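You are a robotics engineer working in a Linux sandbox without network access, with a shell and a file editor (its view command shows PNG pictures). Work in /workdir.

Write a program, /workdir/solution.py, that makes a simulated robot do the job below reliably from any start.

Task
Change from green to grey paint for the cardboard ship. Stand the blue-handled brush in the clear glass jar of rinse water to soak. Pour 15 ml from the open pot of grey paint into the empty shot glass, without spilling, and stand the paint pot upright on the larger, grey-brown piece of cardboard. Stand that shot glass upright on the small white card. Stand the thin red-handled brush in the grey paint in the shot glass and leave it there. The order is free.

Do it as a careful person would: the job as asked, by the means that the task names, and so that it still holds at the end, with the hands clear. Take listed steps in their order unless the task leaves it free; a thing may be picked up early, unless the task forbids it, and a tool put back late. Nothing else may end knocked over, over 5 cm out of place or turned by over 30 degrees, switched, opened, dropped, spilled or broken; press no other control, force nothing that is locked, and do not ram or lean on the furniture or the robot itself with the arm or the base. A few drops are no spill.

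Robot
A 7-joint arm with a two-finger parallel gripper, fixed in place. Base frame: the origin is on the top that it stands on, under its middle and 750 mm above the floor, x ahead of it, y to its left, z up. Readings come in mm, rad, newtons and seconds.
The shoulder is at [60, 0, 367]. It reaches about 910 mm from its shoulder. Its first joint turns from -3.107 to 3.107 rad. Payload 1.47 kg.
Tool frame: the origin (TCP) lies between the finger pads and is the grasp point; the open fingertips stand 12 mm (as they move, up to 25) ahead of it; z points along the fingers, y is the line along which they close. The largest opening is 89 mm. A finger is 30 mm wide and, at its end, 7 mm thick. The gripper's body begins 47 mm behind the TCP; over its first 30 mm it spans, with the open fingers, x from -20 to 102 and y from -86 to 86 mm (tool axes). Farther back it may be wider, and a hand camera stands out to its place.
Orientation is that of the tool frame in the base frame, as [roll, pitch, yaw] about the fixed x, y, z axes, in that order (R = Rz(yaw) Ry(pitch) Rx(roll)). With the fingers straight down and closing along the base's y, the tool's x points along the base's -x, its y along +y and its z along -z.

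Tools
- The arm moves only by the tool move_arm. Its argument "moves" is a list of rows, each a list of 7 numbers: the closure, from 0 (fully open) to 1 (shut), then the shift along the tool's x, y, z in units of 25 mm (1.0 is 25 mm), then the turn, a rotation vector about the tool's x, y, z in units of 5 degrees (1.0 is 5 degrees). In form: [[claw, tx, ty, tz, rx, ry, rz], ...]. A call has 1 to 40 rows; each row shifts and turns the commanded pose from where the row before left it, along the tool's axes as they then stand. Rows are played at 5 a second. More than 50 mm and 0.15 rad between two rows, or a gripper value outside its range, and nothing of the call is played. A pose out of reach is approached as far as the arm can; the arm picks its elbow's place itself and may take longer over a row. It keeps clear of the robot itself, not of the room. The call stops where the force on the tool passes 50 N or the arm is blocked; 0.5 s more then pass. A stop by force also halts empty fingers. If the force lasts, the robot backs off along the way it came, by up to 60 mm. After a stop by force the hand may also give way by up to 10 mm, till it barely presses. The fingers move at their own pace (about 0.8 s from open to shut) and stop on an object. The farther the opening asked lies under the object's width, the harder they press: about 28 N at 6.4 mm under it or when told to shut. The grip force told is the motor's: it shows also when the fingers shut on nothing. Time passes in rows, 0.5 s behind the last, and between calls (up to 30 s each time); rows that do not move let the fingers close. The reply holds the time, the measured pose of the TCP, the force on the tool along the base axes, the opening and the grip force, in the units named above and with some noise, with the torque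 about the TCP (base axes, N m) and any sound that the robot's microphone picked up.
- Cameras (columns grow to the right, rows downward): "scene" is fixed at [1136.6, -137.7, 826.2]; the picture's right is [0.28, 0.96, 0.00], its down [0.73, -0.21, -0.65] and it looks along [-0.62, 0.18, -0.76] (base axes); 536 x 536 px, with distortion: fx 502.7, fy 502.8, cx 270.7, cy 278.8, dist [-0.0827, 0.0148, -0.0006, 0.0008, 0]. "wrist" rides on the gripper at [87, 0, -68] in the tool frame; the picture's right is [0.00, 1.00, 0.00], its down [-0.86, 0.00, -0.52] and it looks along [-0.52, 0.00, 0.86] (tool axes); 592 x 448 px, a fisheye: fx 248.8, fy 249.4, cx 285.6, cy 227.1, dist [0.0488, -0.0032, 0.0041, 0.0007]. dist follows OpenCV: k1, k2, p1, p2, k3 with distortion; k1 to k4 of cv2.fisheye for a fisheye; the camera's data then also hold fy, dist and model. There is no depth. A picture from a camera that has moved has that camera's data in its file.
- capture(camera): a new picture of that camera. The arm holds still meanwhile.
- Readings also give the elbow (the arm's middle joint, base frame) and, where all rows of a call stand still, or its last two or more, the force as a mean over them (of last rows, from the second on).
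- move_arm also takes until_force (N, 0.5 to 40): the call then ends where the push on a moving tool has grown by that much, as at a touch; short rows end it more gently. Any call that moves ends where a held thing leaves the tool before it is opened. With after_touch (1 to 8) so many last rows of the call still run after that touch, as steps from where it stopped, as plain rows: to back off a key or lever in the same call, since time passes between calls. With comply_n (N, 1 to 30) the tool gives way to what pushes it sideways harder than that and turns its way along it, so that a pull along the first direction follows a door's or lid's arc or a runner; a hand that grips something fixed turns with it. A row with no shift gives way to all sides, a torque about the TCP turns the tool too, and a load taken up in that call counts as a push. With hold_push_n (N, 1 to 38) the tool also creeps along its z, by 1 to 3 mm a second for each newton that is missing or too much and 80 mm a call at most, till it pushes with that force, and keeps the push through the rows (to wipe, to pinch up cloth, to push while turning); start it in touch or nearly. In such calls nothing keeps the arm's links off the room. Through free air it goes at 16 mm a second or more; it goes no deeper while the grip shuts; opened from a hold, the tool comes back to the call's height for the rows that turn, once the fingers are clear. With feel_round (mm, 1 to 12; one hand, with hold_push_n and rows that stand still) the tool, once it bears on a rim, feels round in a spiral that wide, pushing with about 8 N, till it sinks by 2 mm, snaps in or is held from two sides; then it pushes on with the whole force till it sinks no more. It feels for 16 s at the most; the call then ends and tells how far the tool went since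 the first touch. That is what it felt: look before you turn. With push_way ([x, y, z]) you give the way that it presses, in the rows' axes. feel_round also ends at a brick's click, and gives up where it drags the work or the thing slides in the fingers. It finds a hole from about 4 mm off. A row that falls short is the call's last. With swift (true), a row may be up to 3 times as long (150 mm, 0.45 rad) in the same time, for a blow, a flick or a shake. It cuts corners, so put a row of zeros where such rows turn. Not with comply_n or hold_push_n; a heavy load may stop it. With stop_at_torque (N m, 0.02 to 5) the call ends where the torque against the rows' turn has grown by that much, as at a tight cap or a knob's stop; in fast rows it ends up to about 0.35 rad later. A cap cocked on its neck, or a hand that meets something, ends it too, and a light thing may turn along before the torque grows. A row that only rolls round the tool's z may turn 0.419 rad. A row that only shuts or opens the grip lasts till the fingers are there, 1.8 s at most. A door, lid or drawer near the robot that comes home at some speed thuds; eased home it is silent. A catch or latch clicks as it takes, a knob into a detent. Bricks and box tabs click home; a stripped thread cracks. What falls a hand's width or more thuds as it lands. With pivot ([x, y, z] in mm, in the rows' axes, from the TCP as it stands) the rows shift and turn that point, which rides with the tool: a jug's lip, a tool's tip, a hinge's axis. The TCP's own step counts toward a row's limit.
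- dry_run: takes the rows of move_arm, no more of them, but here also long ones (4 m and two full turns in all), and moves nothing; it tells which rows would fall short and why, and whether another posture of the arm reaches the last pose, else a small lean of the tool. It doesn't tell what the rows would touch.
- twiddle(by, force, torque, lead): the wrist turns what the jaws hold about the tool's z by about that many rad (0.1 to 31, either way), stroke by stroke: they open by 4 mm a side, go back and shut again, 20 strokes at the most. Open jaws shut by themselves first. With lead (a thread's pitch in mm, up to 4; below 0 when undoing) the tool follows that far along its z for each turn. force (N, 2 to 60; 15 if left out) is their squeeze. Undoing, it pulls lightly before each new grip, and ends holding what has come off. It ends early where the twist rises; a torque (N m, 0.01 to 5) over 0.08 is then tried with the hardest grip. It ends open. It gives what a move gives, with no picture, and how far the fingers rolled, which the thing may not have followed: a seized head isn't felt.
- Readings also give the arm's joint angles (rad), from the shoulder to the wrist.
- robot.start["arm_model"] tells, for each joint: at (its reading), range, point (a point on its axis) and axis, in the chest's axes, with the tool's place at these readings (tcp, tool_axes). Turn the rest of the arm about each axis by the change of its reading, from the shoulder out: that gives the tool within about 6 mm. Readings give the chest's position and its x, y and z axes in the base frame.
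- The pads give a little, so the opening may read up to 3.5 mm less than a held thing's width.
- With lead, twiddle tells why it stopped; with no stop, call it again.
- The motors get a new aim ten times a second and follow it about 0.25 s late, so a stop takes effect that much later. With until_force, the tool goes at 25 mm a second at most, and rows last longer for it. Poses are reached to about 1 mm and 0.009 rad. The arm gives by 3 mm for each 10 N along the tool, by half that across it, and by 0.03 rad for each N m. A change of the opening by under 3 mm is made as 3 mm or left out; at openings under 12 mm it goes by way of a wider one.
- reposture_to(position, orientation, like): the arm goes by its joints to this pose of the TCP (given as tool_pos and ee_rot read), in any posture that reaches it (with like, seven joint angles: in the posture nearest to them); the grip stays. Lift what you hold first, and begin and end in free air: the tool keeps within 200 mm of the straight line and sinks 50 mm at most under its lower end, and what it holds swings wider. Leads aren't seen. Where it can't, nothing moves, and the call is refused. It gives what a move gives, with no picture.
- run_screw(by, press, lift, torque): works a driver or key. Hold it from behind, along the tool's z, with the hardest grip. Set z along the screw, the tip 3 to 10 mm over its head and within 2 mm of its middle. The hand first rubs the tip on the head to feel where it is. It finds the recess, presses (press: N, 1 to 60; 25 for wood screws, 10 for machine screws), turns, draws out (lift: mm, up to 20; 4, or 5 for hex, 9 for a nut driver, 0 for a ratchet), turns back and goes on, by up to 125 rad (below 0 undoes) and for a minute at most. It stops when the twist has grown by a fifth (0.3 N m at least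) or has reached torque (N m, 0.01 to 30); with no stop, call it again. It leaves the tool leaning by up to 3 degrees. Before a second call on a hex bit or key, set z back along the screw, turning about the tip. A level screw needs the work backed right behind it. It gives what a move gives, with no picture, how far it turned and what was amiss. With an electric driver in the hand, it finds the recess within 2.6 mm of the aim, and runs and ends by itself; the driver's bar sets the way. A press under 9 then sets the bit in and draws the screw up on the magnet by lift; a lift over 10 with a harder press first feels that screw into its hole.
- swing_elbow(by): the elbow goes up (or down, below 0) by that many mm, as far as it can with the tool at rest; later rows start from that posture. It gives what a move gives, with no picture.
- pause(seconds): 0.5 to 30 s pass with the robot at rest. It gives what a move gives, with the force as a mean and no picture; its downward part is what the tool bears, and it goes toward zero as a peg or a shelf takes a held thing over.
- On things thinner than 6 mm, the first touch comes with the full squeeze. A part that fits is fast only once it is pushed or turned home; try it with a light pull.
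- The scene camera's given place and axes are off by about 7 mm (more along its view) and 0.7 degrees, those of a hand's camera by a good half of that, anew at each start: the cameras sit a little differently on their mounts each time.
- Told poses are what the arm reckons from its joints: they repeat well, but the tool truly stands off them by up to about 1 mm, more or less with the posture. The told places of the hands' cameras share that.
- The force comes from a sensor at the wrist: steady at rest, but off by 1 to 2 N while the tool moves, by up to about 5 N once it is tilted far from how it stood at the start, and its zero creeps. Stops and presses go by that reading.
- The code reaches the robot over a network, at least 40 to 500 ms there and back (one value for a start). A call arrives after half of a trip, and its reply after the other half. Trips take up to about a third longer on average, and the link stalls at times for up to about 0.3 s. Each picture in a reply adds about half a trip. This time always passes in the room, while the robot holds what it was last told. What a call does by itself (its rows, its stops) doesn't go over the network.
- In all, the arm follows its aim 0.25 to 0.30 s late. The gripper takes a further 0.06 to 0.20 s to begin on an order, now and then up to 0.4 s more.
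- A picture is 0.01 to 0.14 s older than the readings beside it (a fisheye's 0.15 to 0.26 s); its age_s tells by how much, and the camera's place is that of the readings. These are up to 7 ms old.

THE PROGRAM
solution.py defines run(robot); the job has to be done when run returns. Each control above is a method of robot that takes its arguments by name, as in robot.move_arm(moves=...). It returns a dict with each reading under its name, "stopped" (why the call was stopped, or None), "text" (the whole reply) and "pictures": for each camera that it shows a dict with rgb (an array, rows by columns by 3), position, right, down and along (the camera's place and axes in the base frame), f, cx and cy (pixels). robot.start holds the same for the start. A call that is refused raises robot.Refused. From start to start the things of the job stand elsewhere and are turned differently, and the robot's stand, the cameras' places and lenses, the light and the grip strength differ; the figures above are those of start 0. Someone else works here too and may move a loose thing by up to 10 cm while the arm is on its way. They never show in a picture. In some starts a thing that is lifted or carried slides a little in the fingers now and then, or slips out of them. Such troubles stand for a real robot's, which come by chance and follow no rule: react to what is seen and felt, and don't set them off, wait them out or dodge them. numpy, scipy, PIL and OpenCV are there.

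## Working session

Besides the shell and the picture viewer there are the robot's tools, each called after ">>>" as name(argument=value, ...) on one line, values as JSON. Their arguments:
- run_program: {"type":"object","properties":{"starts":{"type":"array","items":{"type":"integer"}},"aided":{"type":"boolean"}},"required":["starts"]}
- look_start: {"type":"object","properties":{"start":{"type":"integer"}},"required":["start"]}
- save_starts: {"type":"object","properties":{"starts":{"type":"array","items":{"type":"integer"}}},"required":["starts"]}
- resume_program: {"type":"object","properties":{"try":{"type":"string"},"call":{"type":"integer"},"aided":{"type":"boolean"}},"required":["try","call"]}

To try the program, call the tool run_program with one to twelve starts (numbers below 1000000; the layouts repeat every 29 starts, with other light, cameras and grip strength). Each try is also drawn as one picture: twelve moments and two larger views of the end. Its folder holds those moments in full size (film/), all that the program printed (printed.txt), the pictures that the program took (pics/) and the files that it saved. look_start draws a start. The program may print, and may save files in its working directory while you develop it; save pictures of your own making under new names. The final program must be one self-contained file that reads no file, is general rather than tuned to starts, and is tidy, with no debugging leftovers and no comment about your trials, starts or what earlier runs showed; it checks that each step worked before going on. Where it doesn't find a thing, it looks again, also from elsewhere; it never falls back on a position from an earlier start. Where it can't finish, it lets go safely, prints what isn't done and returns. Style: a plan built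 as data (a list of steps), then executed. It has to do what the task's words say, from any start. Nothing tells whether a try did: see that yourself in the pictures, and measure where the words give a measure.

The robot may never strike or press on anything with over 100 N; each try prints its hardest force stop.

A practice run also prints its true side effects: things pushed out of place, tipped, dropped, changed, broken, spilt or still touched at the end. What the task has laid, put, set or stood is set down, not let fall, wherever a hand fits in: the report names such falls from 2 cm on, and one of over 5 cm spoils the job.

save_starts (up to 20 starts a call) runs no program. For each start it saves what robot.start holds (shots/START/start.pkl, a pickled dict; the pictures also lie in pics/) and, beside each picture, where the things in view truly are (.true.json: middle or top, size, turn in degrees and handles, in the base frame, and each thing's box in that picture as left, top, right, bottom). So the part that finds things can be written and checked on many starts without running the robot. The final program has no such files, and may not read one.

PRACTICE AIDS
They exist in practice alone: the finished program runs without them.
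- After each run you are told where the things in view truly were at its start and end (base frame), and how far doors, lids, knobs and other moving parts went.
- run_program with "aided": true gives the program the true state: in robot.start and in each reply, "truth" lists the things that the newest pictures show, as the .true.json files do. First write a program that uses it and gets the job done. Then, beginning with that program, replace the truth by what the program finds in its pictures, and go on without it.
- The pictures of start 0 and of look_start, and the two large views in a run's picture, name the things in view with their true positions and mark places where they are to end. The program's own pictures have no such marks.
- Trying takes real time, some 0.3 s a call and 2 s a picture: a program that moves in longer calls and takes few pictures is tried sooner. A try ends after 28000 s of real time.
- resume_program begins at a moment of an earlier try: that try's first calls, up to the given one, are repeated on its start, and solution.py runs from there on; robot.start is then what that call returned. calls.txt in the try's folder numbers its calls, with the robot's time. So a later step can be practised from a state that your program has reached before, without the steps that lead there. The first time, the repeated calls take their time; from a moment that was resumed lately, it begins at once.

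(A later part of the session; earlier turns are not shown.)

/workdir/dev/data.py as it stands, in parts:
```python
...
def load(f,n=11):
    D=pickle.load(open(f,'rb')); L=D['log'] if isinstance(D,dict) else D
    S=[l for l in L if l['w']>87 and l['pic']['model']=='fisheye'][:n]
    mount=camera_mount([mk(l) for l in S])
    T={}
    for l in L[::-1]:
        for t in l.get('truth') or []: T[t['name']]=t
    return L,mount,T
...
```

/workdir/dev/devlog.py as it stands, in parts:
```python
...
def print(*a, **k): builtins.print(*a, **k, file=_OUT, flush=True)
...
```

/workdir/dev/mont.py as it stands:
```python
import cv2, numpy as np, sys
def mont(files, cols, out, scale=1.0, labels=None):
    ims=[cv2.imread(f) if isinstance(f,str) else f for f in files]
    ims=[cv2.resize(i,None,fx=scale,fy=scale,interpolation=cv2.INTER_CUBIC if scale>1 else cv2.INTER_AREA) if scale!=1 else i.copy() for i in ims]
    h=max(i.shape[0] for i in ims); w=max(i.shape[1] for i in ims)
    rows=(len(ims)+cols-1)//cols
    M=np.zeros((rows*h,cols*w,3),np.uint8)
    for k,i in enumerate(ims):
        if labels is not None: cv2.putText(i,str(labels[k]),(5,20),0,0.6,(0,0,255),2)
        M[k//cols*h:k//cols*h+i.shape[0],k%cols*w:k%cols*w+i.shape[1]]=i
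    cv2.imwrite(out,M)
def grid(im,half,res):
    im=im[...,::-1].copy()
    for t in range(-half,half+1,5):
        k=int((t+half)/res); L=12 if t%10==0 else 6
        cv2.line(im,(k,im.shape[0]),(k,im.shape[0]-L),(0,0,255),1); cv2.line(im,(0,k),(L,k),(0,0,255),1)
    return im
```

>>> run_program(starts=[30,33,36,41,44,47,50,54], aided=true)

```text
start 30: the program ran to its end; ended at 329 s after 171 calls; force stops 0; side effects: none; picture: runs/025_start30/film.png
truly, at the start (base frame, mm): flat paint brush middle [492.0, 337.0, 4.0], turned 38.0 degrees; rinse jar middle [560.0, -18.0, 43.0], turned -1.0 degrees; grey paint pot middle [342.0, 287.0, 25.0], turned 153.0 degrees; empty shot glass middle [432.0, 377.0, 25.0], turned -167.0 degrees; cardboard test panel middle [192.0, 314.0, 1.0], turned -76.0 degrees; white name card middle [636.0, 586.0, 1.0], turned -125.0 degrees; round paint brush middle [291.0, 124.0, 3.0], turned 100.0 degrees; red paint pot cap middle [279.0, -18.0, 48.0], turned -135.0 degrees; red paint pot middle [279.0, -18.0, 25.0], turned -135.0 degrees; red flag middle [669.0, 338.0, 188.0], turned -140.0 degrees
truly, at the end (base frame, mm): flat paint brush middle [597.0, -19.0, 112.0], turned 178.0 degrees; rinse jar middle [560.0, -18.0, 43.0], turned -1.0 degrees; grey paint pot middle [193.0, 313.0, 27.0], turned -132.0 degrees; empty shot glass middle [636.0, 588.0, 26.0], turned 151.0 degrees; cardboard test panel middle [192.0, 314.0, 1.0], turned -76.0 degrees; white name card middle [636.0, 586.0, 1.0], turned -125.0 degrees; round paint brush middle [665.0, 617.0, 87.0], turned -134.0 degrees; red flag middle [669.0, 338.0, 188.0], turned -140.0 degrees; red paint pot cap middle [279.0,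 -18.0, 48.0], turned -135.0 degrees; red paint pot middle [279.0, -18.0, 25.0], turned -135.0 degrees; cardboard ship middle [685.0, 353.0, 93.0], turned -140.0 degrees; shot glass of paint middle [638.0, 456.0, 25.0], turned -135.0 degrees
truly, parts that move: dryer switch slides from 0 (shut) to 22 (open) mm: -0 at the start, -0 to -0 on the way, -0 at the end; glue gun switch slides from 0 (shut) to 12 (open) mm: 0 at the start, 0 to 0 on the way, 0 at the end; hot glue stick in the gun slides from 0 (shut) to 46 (open) mm: 0 at the start, 0 to 0 on the way, 0 at the end; glue gun trigger slides from 0 (shut) to 11 (open) mm: -0 at the start, -0 to -0 on the way, -0 at the end; gun turret turns from 0 (shut) to 70 (open) degrees: 45 at the start, 45 to 45 on the way, 45 at the end
About 15.1 ml of grey paint are in the shot glass.
cpu 87 calls 170 pics 40

start 33: the program ran to its end; ended at 404 s after 191 calls; force stops 0; side effects: none; picture: runs/025_start33/film.png
truly, at the start (base frame, mm): flat paint brush middle [537.0, -110.0, 4.0], turned -7.0 degrees; rinse jar middle [212.0, -225.0, 43.0], turned -94.0 degrees; grey paint pot middle [598.0, 95.0, 25.0], turned 167.0 degrees; empty shot glass middle [554.0, 19.0, 25.0], turned -28.0 degrees; cardboard test panel middle [472.0, 109.0, 1.0], turned 172.0 degrees; white name card middle [881.0, 90.0, 1.0], turned 148.0 degrees; round paint brush middle [313.0, -73.0, 3.0], turned -94.0 degrees; red flag middle [662.0, -234.0, 188.0], turned 174.0 degrees; cardboard ship middle [684.0, -235.0, 93.0], turned 174.0 degrees; shot glass of paint middle [724.0, -129.0, 25.0], turned 180.0 degrees; gun turret middle [768.0, -233.0, 99.0], turned to 45.0 degrees (shut 0.0, open 70.0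)
truly, at the end (base frame, mm): flat paint brush middle [234.0, -255.0, 114.0], turned 127.0 degrees; rinse jar middle [212.0, -225.0, 43.0], turned -94.0 degrees; grey paint pot middle [471.0, 110.0, 27.0], turned -161.0 degrees; empty shot glass middle [882.0, 90.0, 26.0], turned -67.0 degrees; cardboard test panel middle [472.0, 109.0, 1.0], turned 172.0 degrees; white name card middle [881.0, 90.0, 1.0], turned 148.0 degrees; round paint brush middle [924.0, 97.0, 88.0], turned -171.0 degrees; red flag middle [662.0, -234.0, 188.0], turned 174.0 degrees; shot glass of paint middle [724.0, -129.0, 25.0], turned 180.0 degrees; cardboard ship middle [684.0, -235.0, 93.0], turned 174.0 degrees
truly, parts that move: gun turret turns from 0 (shut) to 70 (open) degrees: 45 at the start, 45 to 45 on the way, 45 at the end; dryer switch slides from 0 (shut) to 22 (open) mm: -0 at the start, -0 to -0 on the way, -0 at the end
the red brush has slid in the fingers | About 16.4 ml of grey paint are in the shot glass.
cpu 98 calls 191 pics 44

start 36: the program ran to its end; ended at 392 s after 211 calls; force stops 0; side effects: none; picture: runs/025_start36/film.png
truly, at the start (base frame, mm): flat paint brush middle [476.0, 416.0, 4.0], turned 66.0 degrees; rinse jar middle [469.0, 142.0, 43.0], turned -143.0 degrees; grey paint pot middle [337.0, 517.0, 25.0], turned 50.0 degrees; empty shot glass middle [511.0, 680.0, 25.0], turned 44.0 degrees; cardboard test panel middle [231.0, 383.0, 1.0], turned -98.0 degrees; white name card middle [593.0, 588.0, 1.0], turned 125.0 degrees; round paint brush middle [291.0, 187.0, 3.0], turned -91.0 degrees
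truly, at the end (base frame, mm): flat paint brush middle [506.0, 150.0, 112.0], turned -166.0 degrees; rinse jar middle [469.0, 142.0, 43.0], turned -143.0 degrees; grey paint pot middle [230.0, 385.0, 27.0], turned 161.0 degrees; empty shot glass middle [596.0, 592.0, 26.0], turned 38.0 degrees; cardboard test panel middle [231.0, 383.0, 1.0], turned -98.0 degrees; white name card middle [593.0, 588.0, 1.0], turned 125.0 degrees; round paint brush middle [622.0, 622.0, 88.0], turned -132.0 degrees; red paint pot cap middle [315.0, 18.0, 48.0], turned -135.0 degrees; red flag middle [705.0, 374.0, 188.0], turned -141.0 degrees; red paint pot middle [315.0, 18.0, 25.0], turned -135.0 degrees
truly, parts that move: dryer switch slides from 0 (shut) to 22 (open) mm: -0 at the start, -0 to -0 on the way, -0 at the end; hot glue stick in the gun slides from 0 (shut) to 46 (open) mm: 0 at the start, 0 to 0 on the way, 0 at the end; glue gun trigger slides from 0 (shut) to 11 (open) mm: -0 at the start, -0 to -0 on the way, -0 at the end; glue gun switch slides from 0 (shut) to 12 (open) mm: 0 at the start, 0 to 0 on the way, 0 at the end; gun turret turns from 0 (shut) to 70 (open) degrees: 45 at the start, 45 to 45 on the way, 45 at the end
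the fingers did not close on the red brush | the fingers did not close on the red brush | About 14.7 ml of grey paint are in the shot glass.
cpu 102 calls 210 pics 48

start 41: the program ran to its end; ended at 455 s after 224 calls; force stops 0; side effects: none; picture: runs/025_start41/film.png
truly, at the start (base frame, mm): flat paint brush middle [587.0, -110.0, 4.0], turned -7.0 degrees; rinse jar middle [338.0, -227.0, 43.0], turned -63.0 degrees; grey paint pot middle [411.0, 99.0, 25.0], turned 75.0 degrees; empty shot glass middle [476.0, 34.0, 25.0], turned -81.0 degrees; cardboard test panel middle [350.0, 10.0, 1.0], turned 180.0 degrees; white name card middle [883.0, -63.0, 1.0], turned -78.0 degrees; round paint brush middle [256.0, 25.0, 3.0], turned -96.0 degrees; red flag middle [712.0, -234.0, 188.0], turned 174.0 degrees; green paint bottle cap middle [265.0, -410.0, 100.0], turned 180.0 degrees; red paint pot cap middle [185.0, -210.0, 48.0], turned 180.0 degrees; red paint pot middle [185.0, -210.0, 25.0], turned 180.0 degrees; green paint bottle middle [265.0, -410.0, 52.0], turned 180.0 degrees; cardboard ship middle [734.0, -235.0, 93.0], turned 174.0 degrees; grey paint pot cap middle [200.0, -320.0, 6.0], turned 180.0 degrees
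truly, at the end (base frame, mm): flat paint brush middle [368.0, -250.0, 113.0], turned 144.0 degrees; rinse jar middle [338.0, -227.0, 43.0], turned -63.0 degrees; grey paint pot middle [334.0, 10.0, 27.0], turned -149.0 degrees; empty shot glass middle [883.0, -67.0, 26.0], turned 176.0 degrees; cardboard test panel middle [339.0, 10.0, 1.0], turned 178.0 degrees; white name card middle [883.0, -63.0, 1.0], turned -78.0 degrees; round paint brush middle [924.0, -70.0, 88.0], turned 176.0 degrees; red flag middle [712.0, -234.0, 188.0], turned 174.0 degrees; red paint pot cap middle [185.0, -210.0, 48.0], turned 180.0 degrees; cardboard ship middle [734.0, -235.0, 93.0], turned 174.0 degrees; shot glass of paint middle [774.0, -129.0, 25.0], turned 180.0 degrees; red paint pot middle [185.0, -210.0, 25.0], turned 180.0 degrees
truly, parts that move: dryer switch slides from 0 (shut) to 22 (open) mm: -0 at the start, -0 to -0 on the way, -0 at the end; gun turret turns from 0 (shut) to 70 (open) degrees: 45 at the start, 45 to 45 on the way, 45 at the end
the fingers did not close on the red brush | the fingers did not close on the red brush | the fingers did not close on the red brush | the arm stopped short (stopped in row 3: the held thing left the tool; the commanded pose is now the measured one) | About 14.9 ml of grey paint are in the shot glass.
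cpu 101 calls 224 pics 45

start 44: the program ran to its end; ended at 367 s after 156 calls; force stops 0; side effects: none; picture: runs/025_start44/film.png
truly, at the start (base frame, mm): flat paint brush middle [391.0, 308.0, 4.0], turned -150.0 degrees; rinse jar middle [518.0, 191.0, 43.0], turned 122.0 degrees; grey paint pot middle [363.0, 510.0, 25.0], turned 146.0 degrees; empty shot glass middle [287.0, 434.0, 25.0], turned -10.0 degrees; cardboard test panel middle [163.0, 320.0, 1.0], turned 142.0 degrees; white name card middle [535.0, 577.0, 1.0], turned 101.0 degrees; round paint brush middle [403.0, 85.0, 3.0], turned -11.0 degrees
truly, at the end (base frame, mm): flat paint brush middle [551.0, 207.0, 113.0], turned -158.0 degrees; rinse jar middle [518.0, 191.0, 43.0], turned 121.0 degrees; grey paint pot middle [163.0, 317.0, 27.0], turned -145.0 degrees; empty shot glass middle [534.0, 578.0, 26.0], turned -44.0 degrees; cardboard test panel middle [163.0, 320.0, 1.0], turned 142.0 degrees; white name card middle [535.0, 577.0, 1.0], turned 100.0 degrees; round paint brush middle [559.0, 613.0, 88.0], turned -126.0 degrees; red paint pot cap middle [315.0, 18.0, 48.0], turned -135.0 degrees; red flag middle [705.0, 374.0, 188.0], turned -141.0 degrees; red paint pot middle [315.0, 18.0, 25.0], turned -135.0 degrees
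truly, parts that move: dryer switch slides from 0 (shut) to 22 (open) mm: -0 at the start, -0 to -0 on the way, -0 at the end; hot glue stick in the gun slides from 0 (shut) to 46 (open) mm: 0 at the start, 0 to 0 on the way, 0 at the end; glue gun trigger slides from 0 (shut) to 11 (open) mm: -0 at the start, -0 to -0 on the way, -0 at the end; glue gun switch slides from 0 (shut) to 12 (open) mm: 0 at the start, 0 to 0 on the way, 0 at the end; gun turret turns from 0 (shut) to 70 (open) degrees: 45 at the start, 45 to 45 on the way, 45 at the end
About 14.5 ml of grey paint are in the shot glass.
cpu 93 calls 155 pics 40

start 47: the program ran to its end; ended at 384 s after 195 calls; force stops 0; side effects: none; picture: runs/025_start47/film.png
truly, at the start (base frame, mm): flat paint brush middle [371.0, -355.0, 4.0], turned -138.0 degrees; rinse jar middle [0.0, -334.0, 43.0], turned -104.0 degrees; grey paint pot middle [463.0, -433.0, 25.0], turned -31.0 degrees; empty shot glass middle [395.0, -474.0, 25.0], turned -26.0 degrees; cardboard test panel middle [263.0, -175.0, 1.0], turned -54.0 degrees; white name card middle [673.0, -542.0, 1.0], turned 47.0 degrees; round paint brush middle [158.0, -235.0, 3.0], turned -68.0 degrees; red flag middle [303.0, -634.0, 188.0], turned 129.0 degrees; red paint pot cap middle [-53.0, -244.0, 48.0], turned 135.0 degrees; green paint bottle cap middle [-138.0, -442.0, 100.0], turned 135.0 degrees; red paint pot middle [-53.0, -244.0, 25.0], turned 135.0 degrees; green paint bottle middle [-138.0, -442.0, 52.0], turned 135.0 degrees; cardboard ship middle [318.0, -650.0, 93.0], turned 129.0 degrees; grey paint pot cap middle [-120.0, -332.0, 6.0], turned 135.0 degrees
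truly, at the end (base frame, mm): flat paint brush middle [-9.0, -370.0, 114.0], turned 83.0 degrees; rinse jar middle [0.0, -334.0, 43.0], turned -104.0 degrees; grey paint pot middle [263.0, -174.0, 27.0], turned 115.0 degrees; empty shot glass middle [674.0, -544.0, 26.0], turned -65.0 degrees; cardboard test panel middle [263.0, -175.0, 1.0], turned -54.0 degrees; white name card middle [673.0, -542.0, 1.0], turned 47.0 degrees; round paint brush middle [674.0, -587.0, 88.0], turned 90.0 degrees; red flag middle [303.0, -634.0, 188.0], turned 129.0 degrees; shot glass of paint middle [420.0, -603.0, 25.0], turned 135.0 degrees
truly, parts that move: gun turret turns from 0 (shut) to 70 (open) degrees: 45 at the start, 45 to 45 on the way, 45 at the end; dryer switch slides from 0 (shut) to 22 (open) mm: -0 at the start, -0 to -0 on the way, -0 at the end
the arm stopped short (stopped in row 4: the held thing left the tool; the commanded pose is now the measured one) | About 14.3 ml of grey paint are in the shot glass.
cpu 97 calls 190 pics 43

start 50: the program ran to its end; ended at 905 s after 542 calls; force stops 0; side effects: none; picture: runs/025_start50/film.png
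truly, at the start (base frame, mm): flat paint brush middle [544.0, 86.0, 4.0], turned -1.0 degrees; rinse jar middle [463.0, -268.0, 43.0], turned -8.0 degrees; grey paint pot middle [585.0, -20.0, 25.0], turned -112.0 degrees; empty shot glass middle [453.0, 35.0, 25.0], turned -101.0 degrees; cardboard test panel middle [279.0, 36.0, 1.0], turned -174.0 degrees; white name card middle [867.0, -8.0, 1.0], turned -98.0 degrees; round paint brush middle [311.0, -170.0, 3.0], turned 73.0 degrees; red paint pot cap middle [235.0, -210.0, 48.0], turned 180.0 degrees
truly, at the end (base frame, mm): flat paint brush middle [494.0, -289.0, 112.0], turned 146.0 degrees; rinse jar middle [463.0, -268.0, 43.0], turned -8.0 degrees; grey paint pot middle [278.0, 35.0, 27.0], turned 115.0 degrees; empty shot glass middle [868.0, -11.0, 26.0], turned -57.0 degrees; cardboard test panel middle [279.0, 36.0, 1.0], turned -174.0 degrees; white name card middle [867.0, -8.0, 1.0], turned -98.0 degrees; round paint brush middle [908.0, -12.0, 87.0], turned 180.0 degrees; red flag middle [762.0, -234.0, 188.0], turned 174.0 degrees; red paint pot cap middle [235.0, -210.0, 48.0], turned 180.0 degrees; red paint pot middle [235.0, -210.0, 25.0], turned 180.0 degrees
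truly, parts that move: dryer switch slides from 0 (shut) to 22 (open) mm: -0 at the start, -0 to -0 on the way, -0 at the end; gun turret turns from 0 (shut) to 70 (open) degrees: 45 at the start, 45 to 45 on the way, 45 at the end; top desk drawer slides from 0 (shut) to 360 (open) mm: 0 at the start, 0 to 0 on the way, 0 at the end
the cardboard is not in sight | the cardboard is not in sight | the cardboard is not in sight | the cardboard is not in sight | About 15.3 ml of grey paint are in the shot glass.
cpu 318 calls 542 pics 157

start 54: the program ran to its end; ended at 459 s after 208 calls; force stops 0; side effects: none; picture: runs/025_start54/film.png
truly, at the start (base frame, mm): flat paint brush middle [492.0, 337.0, 4.0], turned 38.0 degrees; rinse jar middle [519.0, 133.0, 43.0], turned -40.0 degrees; grey paint pot middle [344.0, 458.0, 25.0], turned 125.0 degrees; empty shot glass middle [563.0, 639.0, 25.0], turned -178.0 degrees; cardboard test panel middle [250.0, 228.0, 1.0], turned 52.0 degrees; white name card middle [412.0, 391.0, 1.0], turned 41.0 degrees; round paint brush middle [202.0, 301.0, 3.0], turned -120.0 degrees
truly, at the end (base frame, mm): flat paint brush middle [554.0, 145.0, 114.0], turned -155.0 degrees; rinse jar middle [519.0, 133.0, 43.0], turned -40.0 degrees; grey paint pot middle [250.0, 225.0, 27.0], turned -144.0 degrees; empty shot glass middle [412.0, 390.0, 26.0], turned 141.0 degrees; cardboard test panel middle [250.0, 228.0, 1.0], turned 52.0 degrees; white name card middle [412.0, 391.0, 1.0], turned 41.0 degrees; round paint brush middle [441.0, 419.0, 88.0], turned -134.0 degrees; red flag middle [669.0, 338.0, 188.0], turned -140.0 degrees; red paint pot cap middle [279.0, -18.0, 48.0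], turned -135.0 degrees
truly, parts that move: dryer switch slides from 0 (shut) to 22 (open) mm: -0 at the start, -0 to -0 on the way, -0 at the end; glue gun switch slides from 0 (shut) to 12 (open) mm: 0 at the start, 0 to 0 on the way, 0 at the end; hot glue stick in the gun slides from 0 (shut) to 46 (open) mm: 0 at the start, 0 to 0 on the way, 0 at the end; glue gun trigger slides from 0 (shut) to 11 (open) mm: -0 at the start, -0 to -0 on the way, -0 at the end; gun turret turns from 0 (shut) to 70 (open) degrees: 45 at the start, 45 to 45 on the way, 45 at the end
the shot glass has slid in the fingers | About 15.5 ml of grey paint are in the shot glass.
cpu 115 calls 207 pics 48
```

```bash
cd /workdir/runs; for s in 36 41; do echo == $s; grep -v '^  way' 025_start$s/dev.txt | sed -n '/stand the red/,$p' | cut -c1-170; done; echo == 50; head -30 025_start50/dev.txt | cut -c1-170; echo == 33;  grep poured 025_start*/dev.txt | awk '{print $1,$3,$4,$5}' | tr '\n' ';' | sed 's/025_start//g; s/\/dev.txt://g'
```

```text
== 36
stand the red brush in the shot glass
  spot red brush 0.91 4.5 err [0.4 2.5]
  touch True [0.3 0.1 0.1] 24.0
  grip 0.0 [-0.  -0.6 -0.5] inhand [-27.7 -84.   -1.1] tilt 0 vs 0 0
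  the fingers did not close on the red brush
  spot red brush 0.91 91.9 err [0.8 1.7]
  spot red brush 0.92 1.4 err [0.2 1.6]
  touch True [0.6 0.1 3. ] 24.0
  grip 0.0 [1.5 1.3 4.5] inhand [-3.   1.   4.4] tilt 30 vs 0 0
  the fingers did not close on the red brush
  spot red brush 0.92 2.4 err [0.2 2.2]
  touch True [ 0.5 -0.1  2.8] 24.0
  grip 6.0 [-0.4  0.1  1. ] inhand [-2.4  0.3  1. ] tilt 47 vs 0 0
  seat [0. 0. 0.] 0.24 6.0 inhand [-2.3  0.6  0.7] tilt 47 vs 0
  seat [-0.7  0.   1.2] 0.24 6.0 inhand [-1.7  0.6  0.8] tilt 81 vs 79
  spot shot glass 0.67 1.3 err [-0.2  1.8]
  seat [-0.7  0.   1.2] 0.24 6.0 inhand [-1.6  0.1  1.2] tilt 80 vs 78
  touch True [0.2 0.3 1.1] inhand [-1.8  0.8  1.1] tilt 80 vs 78
  stands [0.84 0.6 ] 1.0 16
take the hand away
About 14.7 ml of grey paint are in the shot glass.
== 41
stand the red brush in the shot glass
  spot red brush 0.49 2.7 err [0.  4.1]
  touch True [0.8 0.3 3.8] 23.5
  grip 0.0 [1.1 0.3 4.5] inhand [-4.6  0.7  4.3] tilt 2 vs 0 3
  the fingers did not close on the red brush
  spot red brush 0.93 5.2 err [0.  2.6]
  touch True [-0.3  0.2  4. ] 23.9
  grip 0.0 [2.4 0.2 4.4] inhand [-2.9  0.1  4.4] tilt 45 vs 0 3
  the fingers did not close on the red brush
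  spot red brush 0.93 1.9 err [-0.1  2.4]
  touch True [ 0.4 -0.3  2.5] 23.9
  grip 0.0 [-0.1  1.5  4.3] inhand [-2.   1.5  5.4] tilt 47 vs 0 47
  the fingers did not close on the red brush
  spot red brush 0.88 9.9 err [0.2 2. ]
  touch True [0.3 0.8 3.9] 23.9
  grip 4.0 [ 0.9 -0.2  3.2] inhand [-1.8  0.4  3.2] tilt 59 vs 0 3
  [stop] 183 stopped in row 3: the held thing left the tool; the commanded pose is now the measured one
  the arm stopped short (stopped in row 3: the held thing left the tool; the commanded pose is now the measured one)
  spot red brush 0.86 169.2 err [-0.  3.]
  spot red brush 0.94 1.0 err [0.2 2.2]
  touch True [ 0.4 -0.1  2.1] 23.9
  grip 5.2 [-0.8  0.3  1.5] inhand [-2.2 -0.3  2. ] tilt 15 vs 0 37
  seat [ 0.6 -1.  -0.3] 0.16 5.2 inhand [-2.8 -0.1  2.4] tilt 15 vs 0
  seat [ 0.4  0.  -1.5] 0.18 5.2 inhand [-2.6 -0.3  2.6] tilt 78 vs 77
  spot shot glass 0.76 1.7 err [-0.3  2.2]
  seat [ 0.7  0.  -0.1] 0.17 5.2 inhand [-2.4  1.1  2.4] tilt 79 vs 79
  touch True [0.4 0.3 2.1] inhand [-2.4  0.5  2.4] tilt 78 vs 78
  stands [6.21 0.6 ] 1.0 16
take the hand away
About 14.9 ml of grey paint are in the shot glass.
== 50
find the things on the desk
  scores [0.65, 0.28, 0.51, 0.69, 0.69, np.float64(0.84), np.float64(0.89)]
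  way 25 68 [-0.8  0.2  0.   2.5  0.4  1.1 -2.8] route 100 3 0 0.02
  spot cardboard 0.22 2.6 err [ 2.  -2.3]
  way 22 61 [-0.3  0.2  0.   2.4  0.5  1.1 -2.8] route 100 3 0 0.0
  spot cardboard 0.21 1.2 err [2.  1.1]
  way 22 40 [-1.1  0.2  0.   2.4  0.5  1.1 -2.8] route 100 3 0 0.03
  spot cardboard 0.21 1.2 err [2.  1.1]
  way 17 99 [-0.6 -0.3  0.   2.5  0.2  1.  -1.4] route 100 3 0 0.01
  spot cardboard 0.29 1.4 err [ 0.1 -0.8]
  the cardboard is not in sight
  scores [0.68, 0.3, 0.47, 0.74, 0.77, np.float64(0.85), np.float64(0.9)]
  way 25 66 [-0.8  0.2  0.   2.5  0.4  1.1 -2.8] route 100 3 0 0.01
  spot cardboard 0.23 2.6 err [-0.6 -0.9]
  way 22 61 [-0.4  0.2  0.   2.4  0.5  1.1 -2.8] route 100 3 0 0.01
  spot cardboard 0.21 2.6 err [-0.6 -0.9]
  way 22 40 [-1.1  0.2  0.   2.4  0.5  1.1 -2.8] route 100 3 0 0.03
  spot cardboard 0.22 2.6 err [-0.6 -0.9]
  way 17 99 [-0.5 -0.3  0.   2.5  0.2  1.  -1.4] route 100 3 0 0.0
  spot cardboard 0.28 1.4 err [ 0.9 -2.8]
  the cardboard is not in sight
  scores [0.62, 0.28, 0.46, 0.71, 0.68, np.float64(0.86), np.float64(0.89)]
  way 25 66 [-0.8  0.2  0.   2.5  0.4  1.1 -2.8] route 100 3 0 0.04
  spot cardboard 0.23 1.2 err [-0.3 -0.8]
  way 22 62 [-0.4  0.2  0.   2.5  0.5  1.1 -2.8] route 100 3 0 0.01
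  spot cardboard 0.21 1.2 err [-0.3 -0.8]
  way 22 40 [-1.1  0.2  0.   2.5  0.5  1.1 -2.8] route 100 3 0 0.02
  spot cardboard 0.22 1.2 err [-0.3 -0.8]
  way 17 99 [-0.5 -0.3  0.   2.5  0.2  1.  -1.4] route 100 3 0 0.01
  spot cardboard 0.29 1.4 err [-2.2 -2.6]
== 33
30 50 0.0 0.05;30 60.0 0.0 0.05;30 70.0 6.9 0.34;30 76.1 11.4 0.33;30 78.7 13.9 0.34;30 79.7 15.1 0.34;33 50 0.0 0.03;33 60.0 0.0 0.04;33 70.0 6.9 0.34;33 76.1 11.4 0.35;33 78.7 12.8 0.35;33 80.4 14.1 0.35;33 81.2 16.4 0.35;36 50 0.0 0.02;36 60.0 0.0 0.02;36 70.0 6.1 0.29;36 76.9 10.7 0.29;36 79.9 13.3 0.29;36 81.4 14.7 0.29;41 50 0.0 0.05;41 60.0 0.0 0.12;41 70.0 7.4 0.34;41 75.6 11.6 0.35;41 78.0 13.9 0.36;41 79.0 14.9 0.35;44 50 0.0 0.06;44 60.0 0.0 0.06;44 70.0 7.4 0.37;44 75.6 10.8 0.39;44 78.5 13.3 0.4;44 80.0 14.5 0.4;47 50 0.0 0.04;47 60.0 0.0 0.06;47 70.0 6.9 0.32;47 76.1 11.4 0.32;47 78.7 13.3 0.33;47 80.1 14.3 0.32;50 50 0.0 0.04;50 60.0 0.0 0.04;50 70.0 7.0 0.34;50 76.0 11.2 0.36;50 78.6 13.9 0.35;50 79.6 14.1 0.36;50 80.5 15.3 0.37;54 50 0.0 0.03;54 60.0 3.7 0.18;54 69.3 8.3 0.32;54 74.0 11.4 0.31;54 76.5 13.3 0.32;54 78.0 15.5 0.32;
```

```bash
cd /workdir/dev; cat show.py data.py t_trace.py
```

```text
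from data import *
D=pickle.load(open(glob.glob(f'/workdir/runs/{sys.argv[1]}*/log.pkl')[0],'rb')); L=D['log']
if len(sys.argv)==2: print([(i,l['tag'].split('/')[1] if l['tag'].startswith('look/') else l['tag'],l['n']) for i,l in enumerate(L)][13:])
else:
    idx=[int(a) for a in sys.argv[4:]]; mont([bgr(L[i]['pic']['rgb']) for i in idx],int(sys.argv[2]),'/workdir/view/a.png',float(sys.argv[3]),idx)
import sys,pickle,glob,json,time; sys.path.insert(0,'/workdir/dev')
from lib0 import *
from mont import *
np.set_printoptions(precision=2,suppress=True,linewidth=170)
def mk(l,mount=MOUNT,m=2):
    return View(l['pic'],l['p'],l['R'],l['w'],mount)
def load(f,n=11):
    D=pickle.load(open(f,'rb')); L=D['log'] if isinstance(D,dict) else D
    S=[l for l in L if l['w']>87 and l['pic']['model']=='fisheye'][:n]
    mount=camera_mount([mk(l) for l in S])
    T={}
    for l in L[::-1]:
        for t in l.get('truth') or []: T[t['name']]=t
    return L,mount,T
def bgr(x): return np.uint8(np.clip(x,0,255))[...,::-1].copy()
NAME={POT:'grey paint pot',GLASS:'empty shot glass',JAR:'rinse jar',CARD:'white name card',CARDBOARD:'cardboard test panel',RED:'round paint brush',BLUE:'flat paint brush'}
def err(th,s,t):
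    e=np.linalg.norm(s.centre[:2]-t['centre'][:2]); a=0
    if isinstance(th,Brush): a=wrap(s.heading-t['yaw']*DEG)/DEG
    if isinstance(th,Sheet): a=wrap(2*(s.heading-t['yaw']*DEG))/2/DEG
    return e,a
def truth_sighting(t): return Sighting(at(t['centre'],0),t.get('yaw',0)*DEG,1.0)
def surveys(): return sorted(glob.glob('/workdir/runs/00[89]_*/log.pkl'),key=lambda f:int(f.split('start')[1].split('/')[0]))
def mkdesk(f):
    L,mount,T=load(f); V=[mk(l,mount) for l in L[:11]]
    d=Desk(V,np.mean([bearing(v.p) for v in V[5:]]))
    for th in THINGS: d.note(th,truth_sighting(T[NAME[th]]))
    return d,V,T
from data import *
def events(f):
    D=pickle.load(open(f,'rb')); last={}; print('==',f.split('/')[-2])
    held=None; rel=None; names=set(NAME.values())
    for t in D['trace']:
        if t['tool_pos'] is None: continue
        p=np.array(t['tool_pos']); R=Rotation.from_euler('xyz',t['ee_rot']).as_matrix(); w=t['gripper_width']
        if t['stopped'] and 'as was asked' not in t['stopped']: print('   stop',t['n'],t['clock'],t['stopped'][:110])
        seen={x['name']:x for x in t['truth'] or []}
        near=[(np.linalg.norm(np.array(x['centre'])-p),k) for k,x in seen.items() if k in names and 'card' not in k and ((40<w<46 and 'brush' not in k and np.linalg.norm(np.array(x['centre'])-p)<50) or (2<w<12 and 'brush' in k and np.linalg.norm(np.array(x['centre'])-p)<100))]
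        h=min(near)[1] if near else (held if held not in seen and (40<w<46 or 2<w<12) else None)
        if h!=held: rel=None
        for k,x in seen.items():
            c=np.array(x['centre'])
            if k==h:
                r=(c-p)@R
                if rel is not None and np.linalg.norm(r-rel)>2.2: print('   slide',t['n'],t['clock'],t['name'],k,rel.round(1),'->',r.round(1),'w',w,'z',p[2],'tilt',x['tilt'])
                if rel is None or np.linalg.norm(r-rel)>2.2: rel=r
            elif k in last and np.linalg.norm(c-last[k][0])>4 and not (k==held and t['name']=='move_arm' and np.linalg.norm(c-last[k][0])<25):
                print('   moved',t['n'],t['clock'],t['name'],k,last[k][0],last[k][1],'->',c,x.get('yaw'),'tilt',x['tilt'],'d',np.linalg.norm(c-last[k][0]).round(),'tcp',last[k][3].round(),np.linalg.norm(last[k][3]-last[k][0]).round(),'->',p.round(),np.linalg.norm(p-last[k][0]).round(),'last seen',last[k][2],'w',w)
            last[k]=(c,x.get('yaw'),t['n'],p)
        held=h
for r in sys.argv[1:]:
    for f in sorted(glob.glob(f'/workdir/runs/{r}*/log.pkl')): events(f)
```

```bash
cd /workdir/dev; python3 show.py 025_start36; python3 show.py 025_start41; python3 t_trace.py 025_start36 025_start41 025_start33 025_start47 025_start54; python3 show.py 025_start50 3 0.8 11 12 13 14 15 16
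```

```text
[(13, 'come_to', 48), (14, 'take', 50), (15, 'take', 54), (16, 'ready_glass', 60), (17, 'set_down', 66), (18, 'come_to', 71), (19, 'take', 73), (20, 'take', 77), (21, 'come_to', 81), (22, 'gauge', 84), (23, 'gauge', 86), (24, 'gauge', 88), (25, 'gauge', 90), (26, 'gauge', 92), (27, 'gauge', 94), (28, 'come_to', 102), (29, 'set_down', 108), (30, 'come_to', 112), (31, 'take', 114), (32, 'take', 118), (33, 'come_to', 123), (34, 'set_down', 129), (35, 'come_to', 133), (36, 'take', 139), (37, 'come_to', 145), (38, 'stand_in', 147), (39, 'stand_in', 153), (40, 'come_to', 160), (41, 'come_to', 170), (42, 'come_to', 175), (43, 'come_to', 186), (44, 'take', 192), (45, 'come_to', 199), (46, 'stand_in', 201), (47, 'stand_in', 207)]
[(13, 'come_to', 48), (14, 'take', 50), (15, 'take', 54), (16, 'come_to', 61), (17, 'gauge', 64), (18, 'gauge', 66), (19, 'gauge', 68), (20, 'gauge', 70), (21, 'gauge', 72), (22, 'gauge', 74), (23, 'come_to', 79), (24, 'set_down', 85), (25, 'come_to', 89), (26, 'take', 91), (27, 'take', 95), (28, 'come_to', 103), (29, 'set_down', 109), (30, 'come_to', 116), (31, 'take', 122), (32, 'come_to', 128), (33, 'stand_in', 130), (34, 'stand_in', 136), (35, 'come_to', 143), (36, 'come_to', 154), (37, 'come_to', 166), (38, 'come_to', 178), (39, 'search', 191), (40, 'come_to', 197), (41, 'take', 203), (42, 'come_to', 213), (43, 'stand_in', 215), (44, 'stand_in', 221)]
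== 025_start36
   moved 161 310.1 move_arm round paint brush [291. 187.   3.] -91.0 -> [207. 163.   3.] -89.0 tilt 0 d 87.0 tcp [294. 196. 145.] 143.0 -> [292. 196.  33.] 31.0 last seen 159 w 24.0
== 025_start41
   slide 106 224.0 move_arm empty shot glass [-11.9   0.1   9.4] -> [-12.7   1.8   7.9] w 41.2 z 41.6 tilt 4
   moved 147 309.7 move_arm grey paint pot [350.   8.  28.] -148.0 -> [344.   9.  27.] -148.0 tilt 0 d 6.0 tcp [260.  48.  28.] 98.0 -> [261.  48.  29.] 98.0 last seen 146 w 0.0
   moved 147 309.7 move_arm cardboard test panel [350.  10.   1.] 180.0 -> [345.  11.   1.] 180.0 tilt 0 d 5.0 tcp [260.  48.  28.] 101.0 -> [261.  48.  29.] 101.0 last seen 146 w 0.0
   moved 158 333.9 move_arm grey paint pot [344.   9.  28.] -148.0 -> [339.  10.  27.] -149.0 tilt 0 d 5.0 tcp [265.  45.  28.] 87.0 -> [266.  46.  29.] 86.0 last seen 157 w 0.0
   moved 171 361.5 move_arm round paint brush [263.  24.   3.] -92.0 -> [258.  24.   3.] -92.0 tilt 45 d 5.0 tcp [263.  42.  33.] 35.0 -> [263.  42.  34.] 36.0 last seen 170 w 23.9
   moved 182 384.1 move_arm grey paint pot [338.  10.  28.] -149.0 -> [334.  10.  27.] -149.0 tilt 0 d 4.0 tcp [263.  45.  28.] 83.0 -> [262.  45.  28.] 84.0 last seen 181 w 4.0
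   moved 182 384.1 move_arm cardboard test panel [342.  10.   1.] 179.0 -> [337.  10.   1.] 179.0 tilt 0 d 5.0 tcp [263.  45.  28.] 91.0 -> [262.  45.  28.] 92.0 last seen 181 w 4.0
   stop 183 385.2 stopped in row 3: the held thing left the tool; the commanded pose is now the measured one
== 025_start33
   slide 81 178.2 move_arm grey paint pot [-4.5 -0.8  2.4] -> [-6.2 -0.3  0.9] w 42.3 z 51.0 tilt 1
   moved 142 314.9 move_arm round paint brush [313. -73.   3.] -94.0 -> [ 300. -155.    3.] -94.0 tilt 0 d 83.0 tcp [314. -69. 145.] 142.0 -> [314. -66.  33.] 31.0 last seen 140 w 23.7
== 025_start47
   slide 102 208.4 reposture_to empty shot glass [-11.2   0.6   8.8] -> [-12.3   1.8   7.3] w 41.6 z 168.9 tilt 3
   slide 123 255.9 reposture_to flat paint brush [-16.7  -0.1  21.2] -> [-18.3  -0.1  23.1] w 7.0 z 227.1 tilt 53
   stop 146 301.1 stopped in row 4: the held thing left the tool; the commanded pose is now the measured one
== 025_start54
   slide 100 221.0 reposture_to grey paint pot [-3.1 -0.2  3.5] -> [-8.  -0.2  1.1] w 42.5 z 260.4 tilt 1
   slide 122 267.6 move_arm empty shot glass [-8.4 -0.1 12.5] -> [-22.4  -0.3  29.1] w 42.9 z 64.7 tilt 1
```

View /workdir/view/a.png

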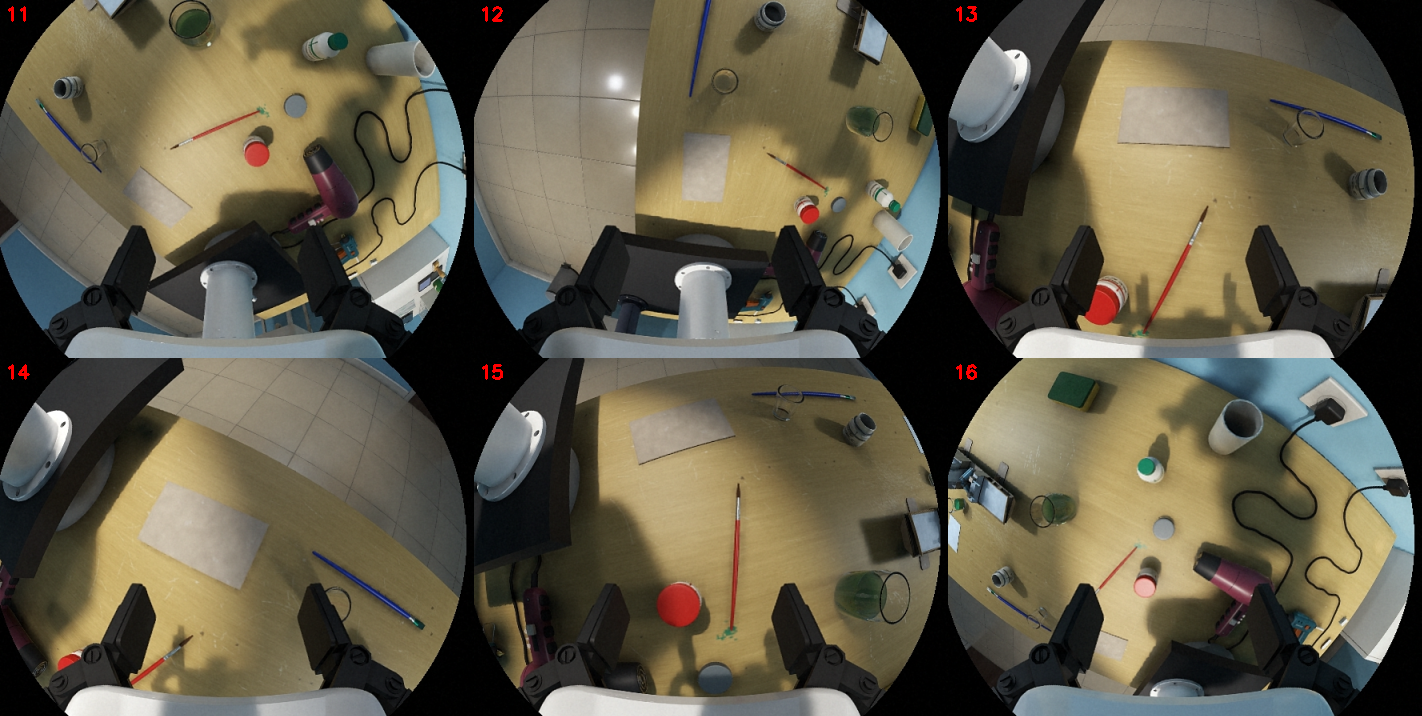

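```bash
cd /workdir/dev; python3 show.py 025_start36 3 0.8 40 41 42 43 44; cp ../view/a.png ../view/b.png;  python3 show.py 025_start41 3 0.8 35 36 37 38 40 41; python3 - <<'E'
import pickle,numpy as np
for r,a,b in (('025_start36',160,193),('025_start41',143,160)):
    D=pickle.load(open(f'/workdir/runs/{r}/log.pkl','rb'))
    for t in D['trace']:
        if a<=t['n']<=b and t['tool_pos']: print(t['n'],t['name'],t['tool_pos'],np.round(t['ee_rot'],2),t['gripper_width'],t['force'],(t['stopped'] or '')[:40],[(x['centre'],x['tilt']) for x in t['truth'] or [] if x['name']=='round paint brush'])
E
```

```text
161 move_arm [291.9, 195.5, 32.6] [-3.14  0.    1.54] 24.0 [-0.4, -0.3, 0.1]  [([207.0, 163.0, 3.0], 0)]
162 move_arm [291.8, 195.6, 25.1] [-3.14  0.    1.54] 24.0 [-0.5, -0.3, -0.1] stopped in row 8: the force on the tool  [([207.0, 163.0, 3.0], 0)]
163 move_arm [291.6, 196.0, 25.1] [3.14 0.   1.55] 24.0 [0.4, 0.0, 2.5]  [([207.0, 163.0, 3.0], 0)]
164 move_arm [291.5, 194.9, 24.5] [3.14 0.   1.55] 0.0 [-0.4, -0.8, 0.9]  [([207.0, 163.0, 3.0], 0)]
165 move_arm [291.8, 196.0, 25.1] [ 3.14 -0.    1.55] 24.0 [0.3, 0.6, 2.4]  [([207.0, 163.0, 3.0], 0)]
166 move_arm [290.9, 195.6, 145.4] [ 3.13 -0.    1.55] 24.0 [-0.3, -0.2, 0.2]  [([207.0, 163.0, 3.0], 0)]
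167 move_arm [290.6, 195.4, 145.2] [3.14 0.   1.55] 24.0 [-0.6, -0.2, -0.2]  [([207.0, 163.0, 3.0], 0)]
168 reposture_to [292.0, 195.5, 145.2] [-3.14  0.    1.54] 24.0 [-0.6, -0.4, -0.1]  [([207.0, 163.0, 3.0], 0)]
169 move_arm [291.8, 195.3, 145.0] [-3.14  0.    1.54] 24.0 [-0.4, -0.2, 0.0]  [([207.0, 163.0, 3.0], 0)]
171 reposture_to [292.1, 195.3, 220.0] [ 3.14 -0.    1.54] 24.0 [-0.5, -0.4, 0.1]  [([207.0, 163.0, 3.0], 0)]
172 reposture_to [240.3, 179.8, 219.7] [-2.97  0.    1.6 ] 24.0 [-0.7, -0.3, -0.1]  [([207.0, 163.0, 3.0], 0)]
173 reposture_to [240.2, 180.1, 142.7] [-2.96  0.    1.6 ] 24.0 [-0.7, -0.3, -0.3]  [([207.0, 163.0, 3.0], 0)]
174 move_arm [240.2, 180.2, 142.9] [-2.97  0.    1.6 ] 24.0 [-0.7, -0.3, -0.3]  [([207.0, 163.0, 3.0], 0)]
176 move_arm [210.9, 170.5, 32.7] [-2.97  0.    1.59] 24.0 [-0.7, -0.1, -0.2]  [([207.0, 163.0, 3.0], 0)]
177 move_arm [211.5, 170.8, 27.7] [-2.97  0.    1.59] 24.0 [-1.0, -0.5, 1.0] stopped in row 6: the force on the tool  [([207.0, 163.0, 3.0], 0)]
178 move_arm [211.5, 170.8, 27.5] [-2.97  0.    1.59] 24.0 [0.2, -1.4, 6.0]  [([207.0, 163.0, 3.0], 0)]
179 move_arm [212.4, 172.0, 29.2] [-2.97 -0.    1.59] 0.0 [1.3, -0.8, 13.5]  [([209.0, 163.0, 3.0], 30)]
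180 move_arm [212.5, 171.9, 29.7] [-2.97 -0.    1.59] 24.0 [-0.9, -0.1, -0.1]  [([209.0, 163.0, 3.0], 45)]
181 move_arm [239.2, 179.6, 142.4] [-2.97 -0.    1.59] 24.0 [-0.8, -0.3, -0.3]  [([209.0, 163.0, 3.0], 45)]
182 move_arm [239.4, 179.7, 142.2] [-2.96 -0.    1.59] 24.0 [-1.0, -0.4, -0.3]  [([209.0, 163.0, 3.0], 45)]
183 reposture_to [239.3, 179.6, 219.9] [-2.96 -0.    1.58] 24.0 [-0.9, -0.5, -0.3]  [([209.0, 163.0, 3.0], 45)]
184 reposture_to [240.1, 180.0, 142.8] [-2.97  0.    1.59] 24.0 [-0.5, -0.4, -0.1]  [([209.0, 163.0, 3.0], 45)]
185 move_arm [239.9, 179.8, 142.8] [-2.97  0.    1.59] 24.0 [-0.7, -0.4, -0.3]  [([209.0, 163.0, 3.0], 45)]
187 move_arm [213.4, 171.1, 32.7] [-2.97  0.    1.59] 24.0 [-0.8, -0.4, -0.3]  [([209.0, 163.0, 3.0], 45)]
188 move_arm [213.5, 171.2, 27.5] [-2.97  0.    1.59] 24.0 [-1.1, -0.2, 0.4] stopped in row 6: the force on the tool  [([209.0, 163.0, 3.0], 45)]
189 move_arm [213.6, 171.3, 27.3] [-2.97  0.    1.58] 24.0 [0.0, -1.2, 6.0]  [([209.0, 163.0, 3.0], 45)]
190 move_arm [212.6, 171.4, 25.7] [-2.97  0.    1.58] 6.0 [-0.6, -0.3, 1.0]  [([209.0, 163.0, 3.0], 47)]
191 move_arm [212.3, 171.3, 50.5] [-2.97  0.    1.58] 6.0 [-1.2, -0.3, -0.2]  [([209.0, 163.0, 28.0], 47)]
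193 reposture_to [211.6, 171.4, 139.9] [-2.96  0.    1.58] 6.0 [-0.9, -0.3, -0.5]  [([208.0, 163.0, 117.0], 47)]
144 move_arm [259.5, 47.5, 32.9] [-3.06  0.    1.47] 23.5 [0.5, -0.2, -0.3]  [([256.0, 25.0, 3.0], 0)]
145 move_arm [260.6, 48.2, 28.7] [-3.06  0.    1.47] 23.5 [-0.3, 0.4, 1.3] stopped in row 6: the force on the tool  [([256.0, 25.0, 3.0], 0)]
146 move_arm [260.2, 48.1, 27.9] [-3.06 -0.01  1.47] 23.5 [0.8, 1.6, 5.0]  [([256.0, 25.0, 3.0], 0)]
147 move_arm [260.9, 48.2, 29.4] [-3.06 -0.    1.47] 0.0 [0.5, 0.1, 12.1]  [([257.0, 25.0, 3.0], 2)]
148 move_arm [260.9, 48.2, 29.8] [-3.06 -0.    1.47] 23.9 [0.3, 0.0, -0.2]  [([260.0, 24.0, 3.0], 45)]
149 move_arm [302.8, 54.1, 144.9] [-3.06 -0.    1.47] 23.9 [0.3, -0.4, -0.3]  [([260.0, 24.0, 3.0], 45)]
150 move_arm [302.7, 54.1, 144.6] [-3.06 -0.    1.47] 23.9 [0.1, -0.2, -0.2]  [([260.0, 24.0, 3.0], 45)]
151 reposture_to [302.4, 53.8, 259.7] [-3.06 -0.    1.47] 23.9 [0.2, -0.1, -0.4]  [([260.0, 24.0, 3.0], 45)]
152 reposture_to [303.4, 54.9, 144.3] [-3.05 -0.    1.47] 23.9 [0.0, -0.1, -0.3]  [([260.0, 24.0, 3.0], 45)]
153 move_arm [303.5, 54.9, 144.3] [-3.05 -0.    1.47] 23.9 [0.2, -0.3, -0.3]  [([260.0, 24.0, 3.0], 45)]
155 move_arm [263.8, 45.5, 33.7] [-3.06 -0.    1.48] 23.9 [0.3, -0.2, -0.4]  [([260.0, 24.0, 3.0], 45)]
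156 move_arm [263.5, 45.6, 28.9] [-3.06 -0.    1.48] 23.9 [0.3, 0.0, 1.0] stopped in row 5: the force on the tool  [([260.0, 24.0, 3.0], 45)]
157 move_arm [265.0, 45.2, 27.9] [-3.06 -0.    1.48] 23.9 [0.7, -0.4, 5.8]  [([260.0, 24.0, 3.0], 45)]
158 move_arm [266.2, 45.6, 29.3] [-3.06  0.    1.48] 0.0 [1.2, -0.5, 11.5]  [([262.0, 24.0, 3.0], 45)]
159 move_arm [266.4, 45.7, 29.1] [-3.06  0.    1.48] 23.9 [0.1, -0.2, -0.2]  [([262.0, 24.0, 3.0], 45)]
160 move_arm [305.4, 50.8, 144.3] [-3.06  0.    1.48] 23.9 [0.5, 0.2, -0.1]  [([262.0, 24.0, 3.0], 45)]
```

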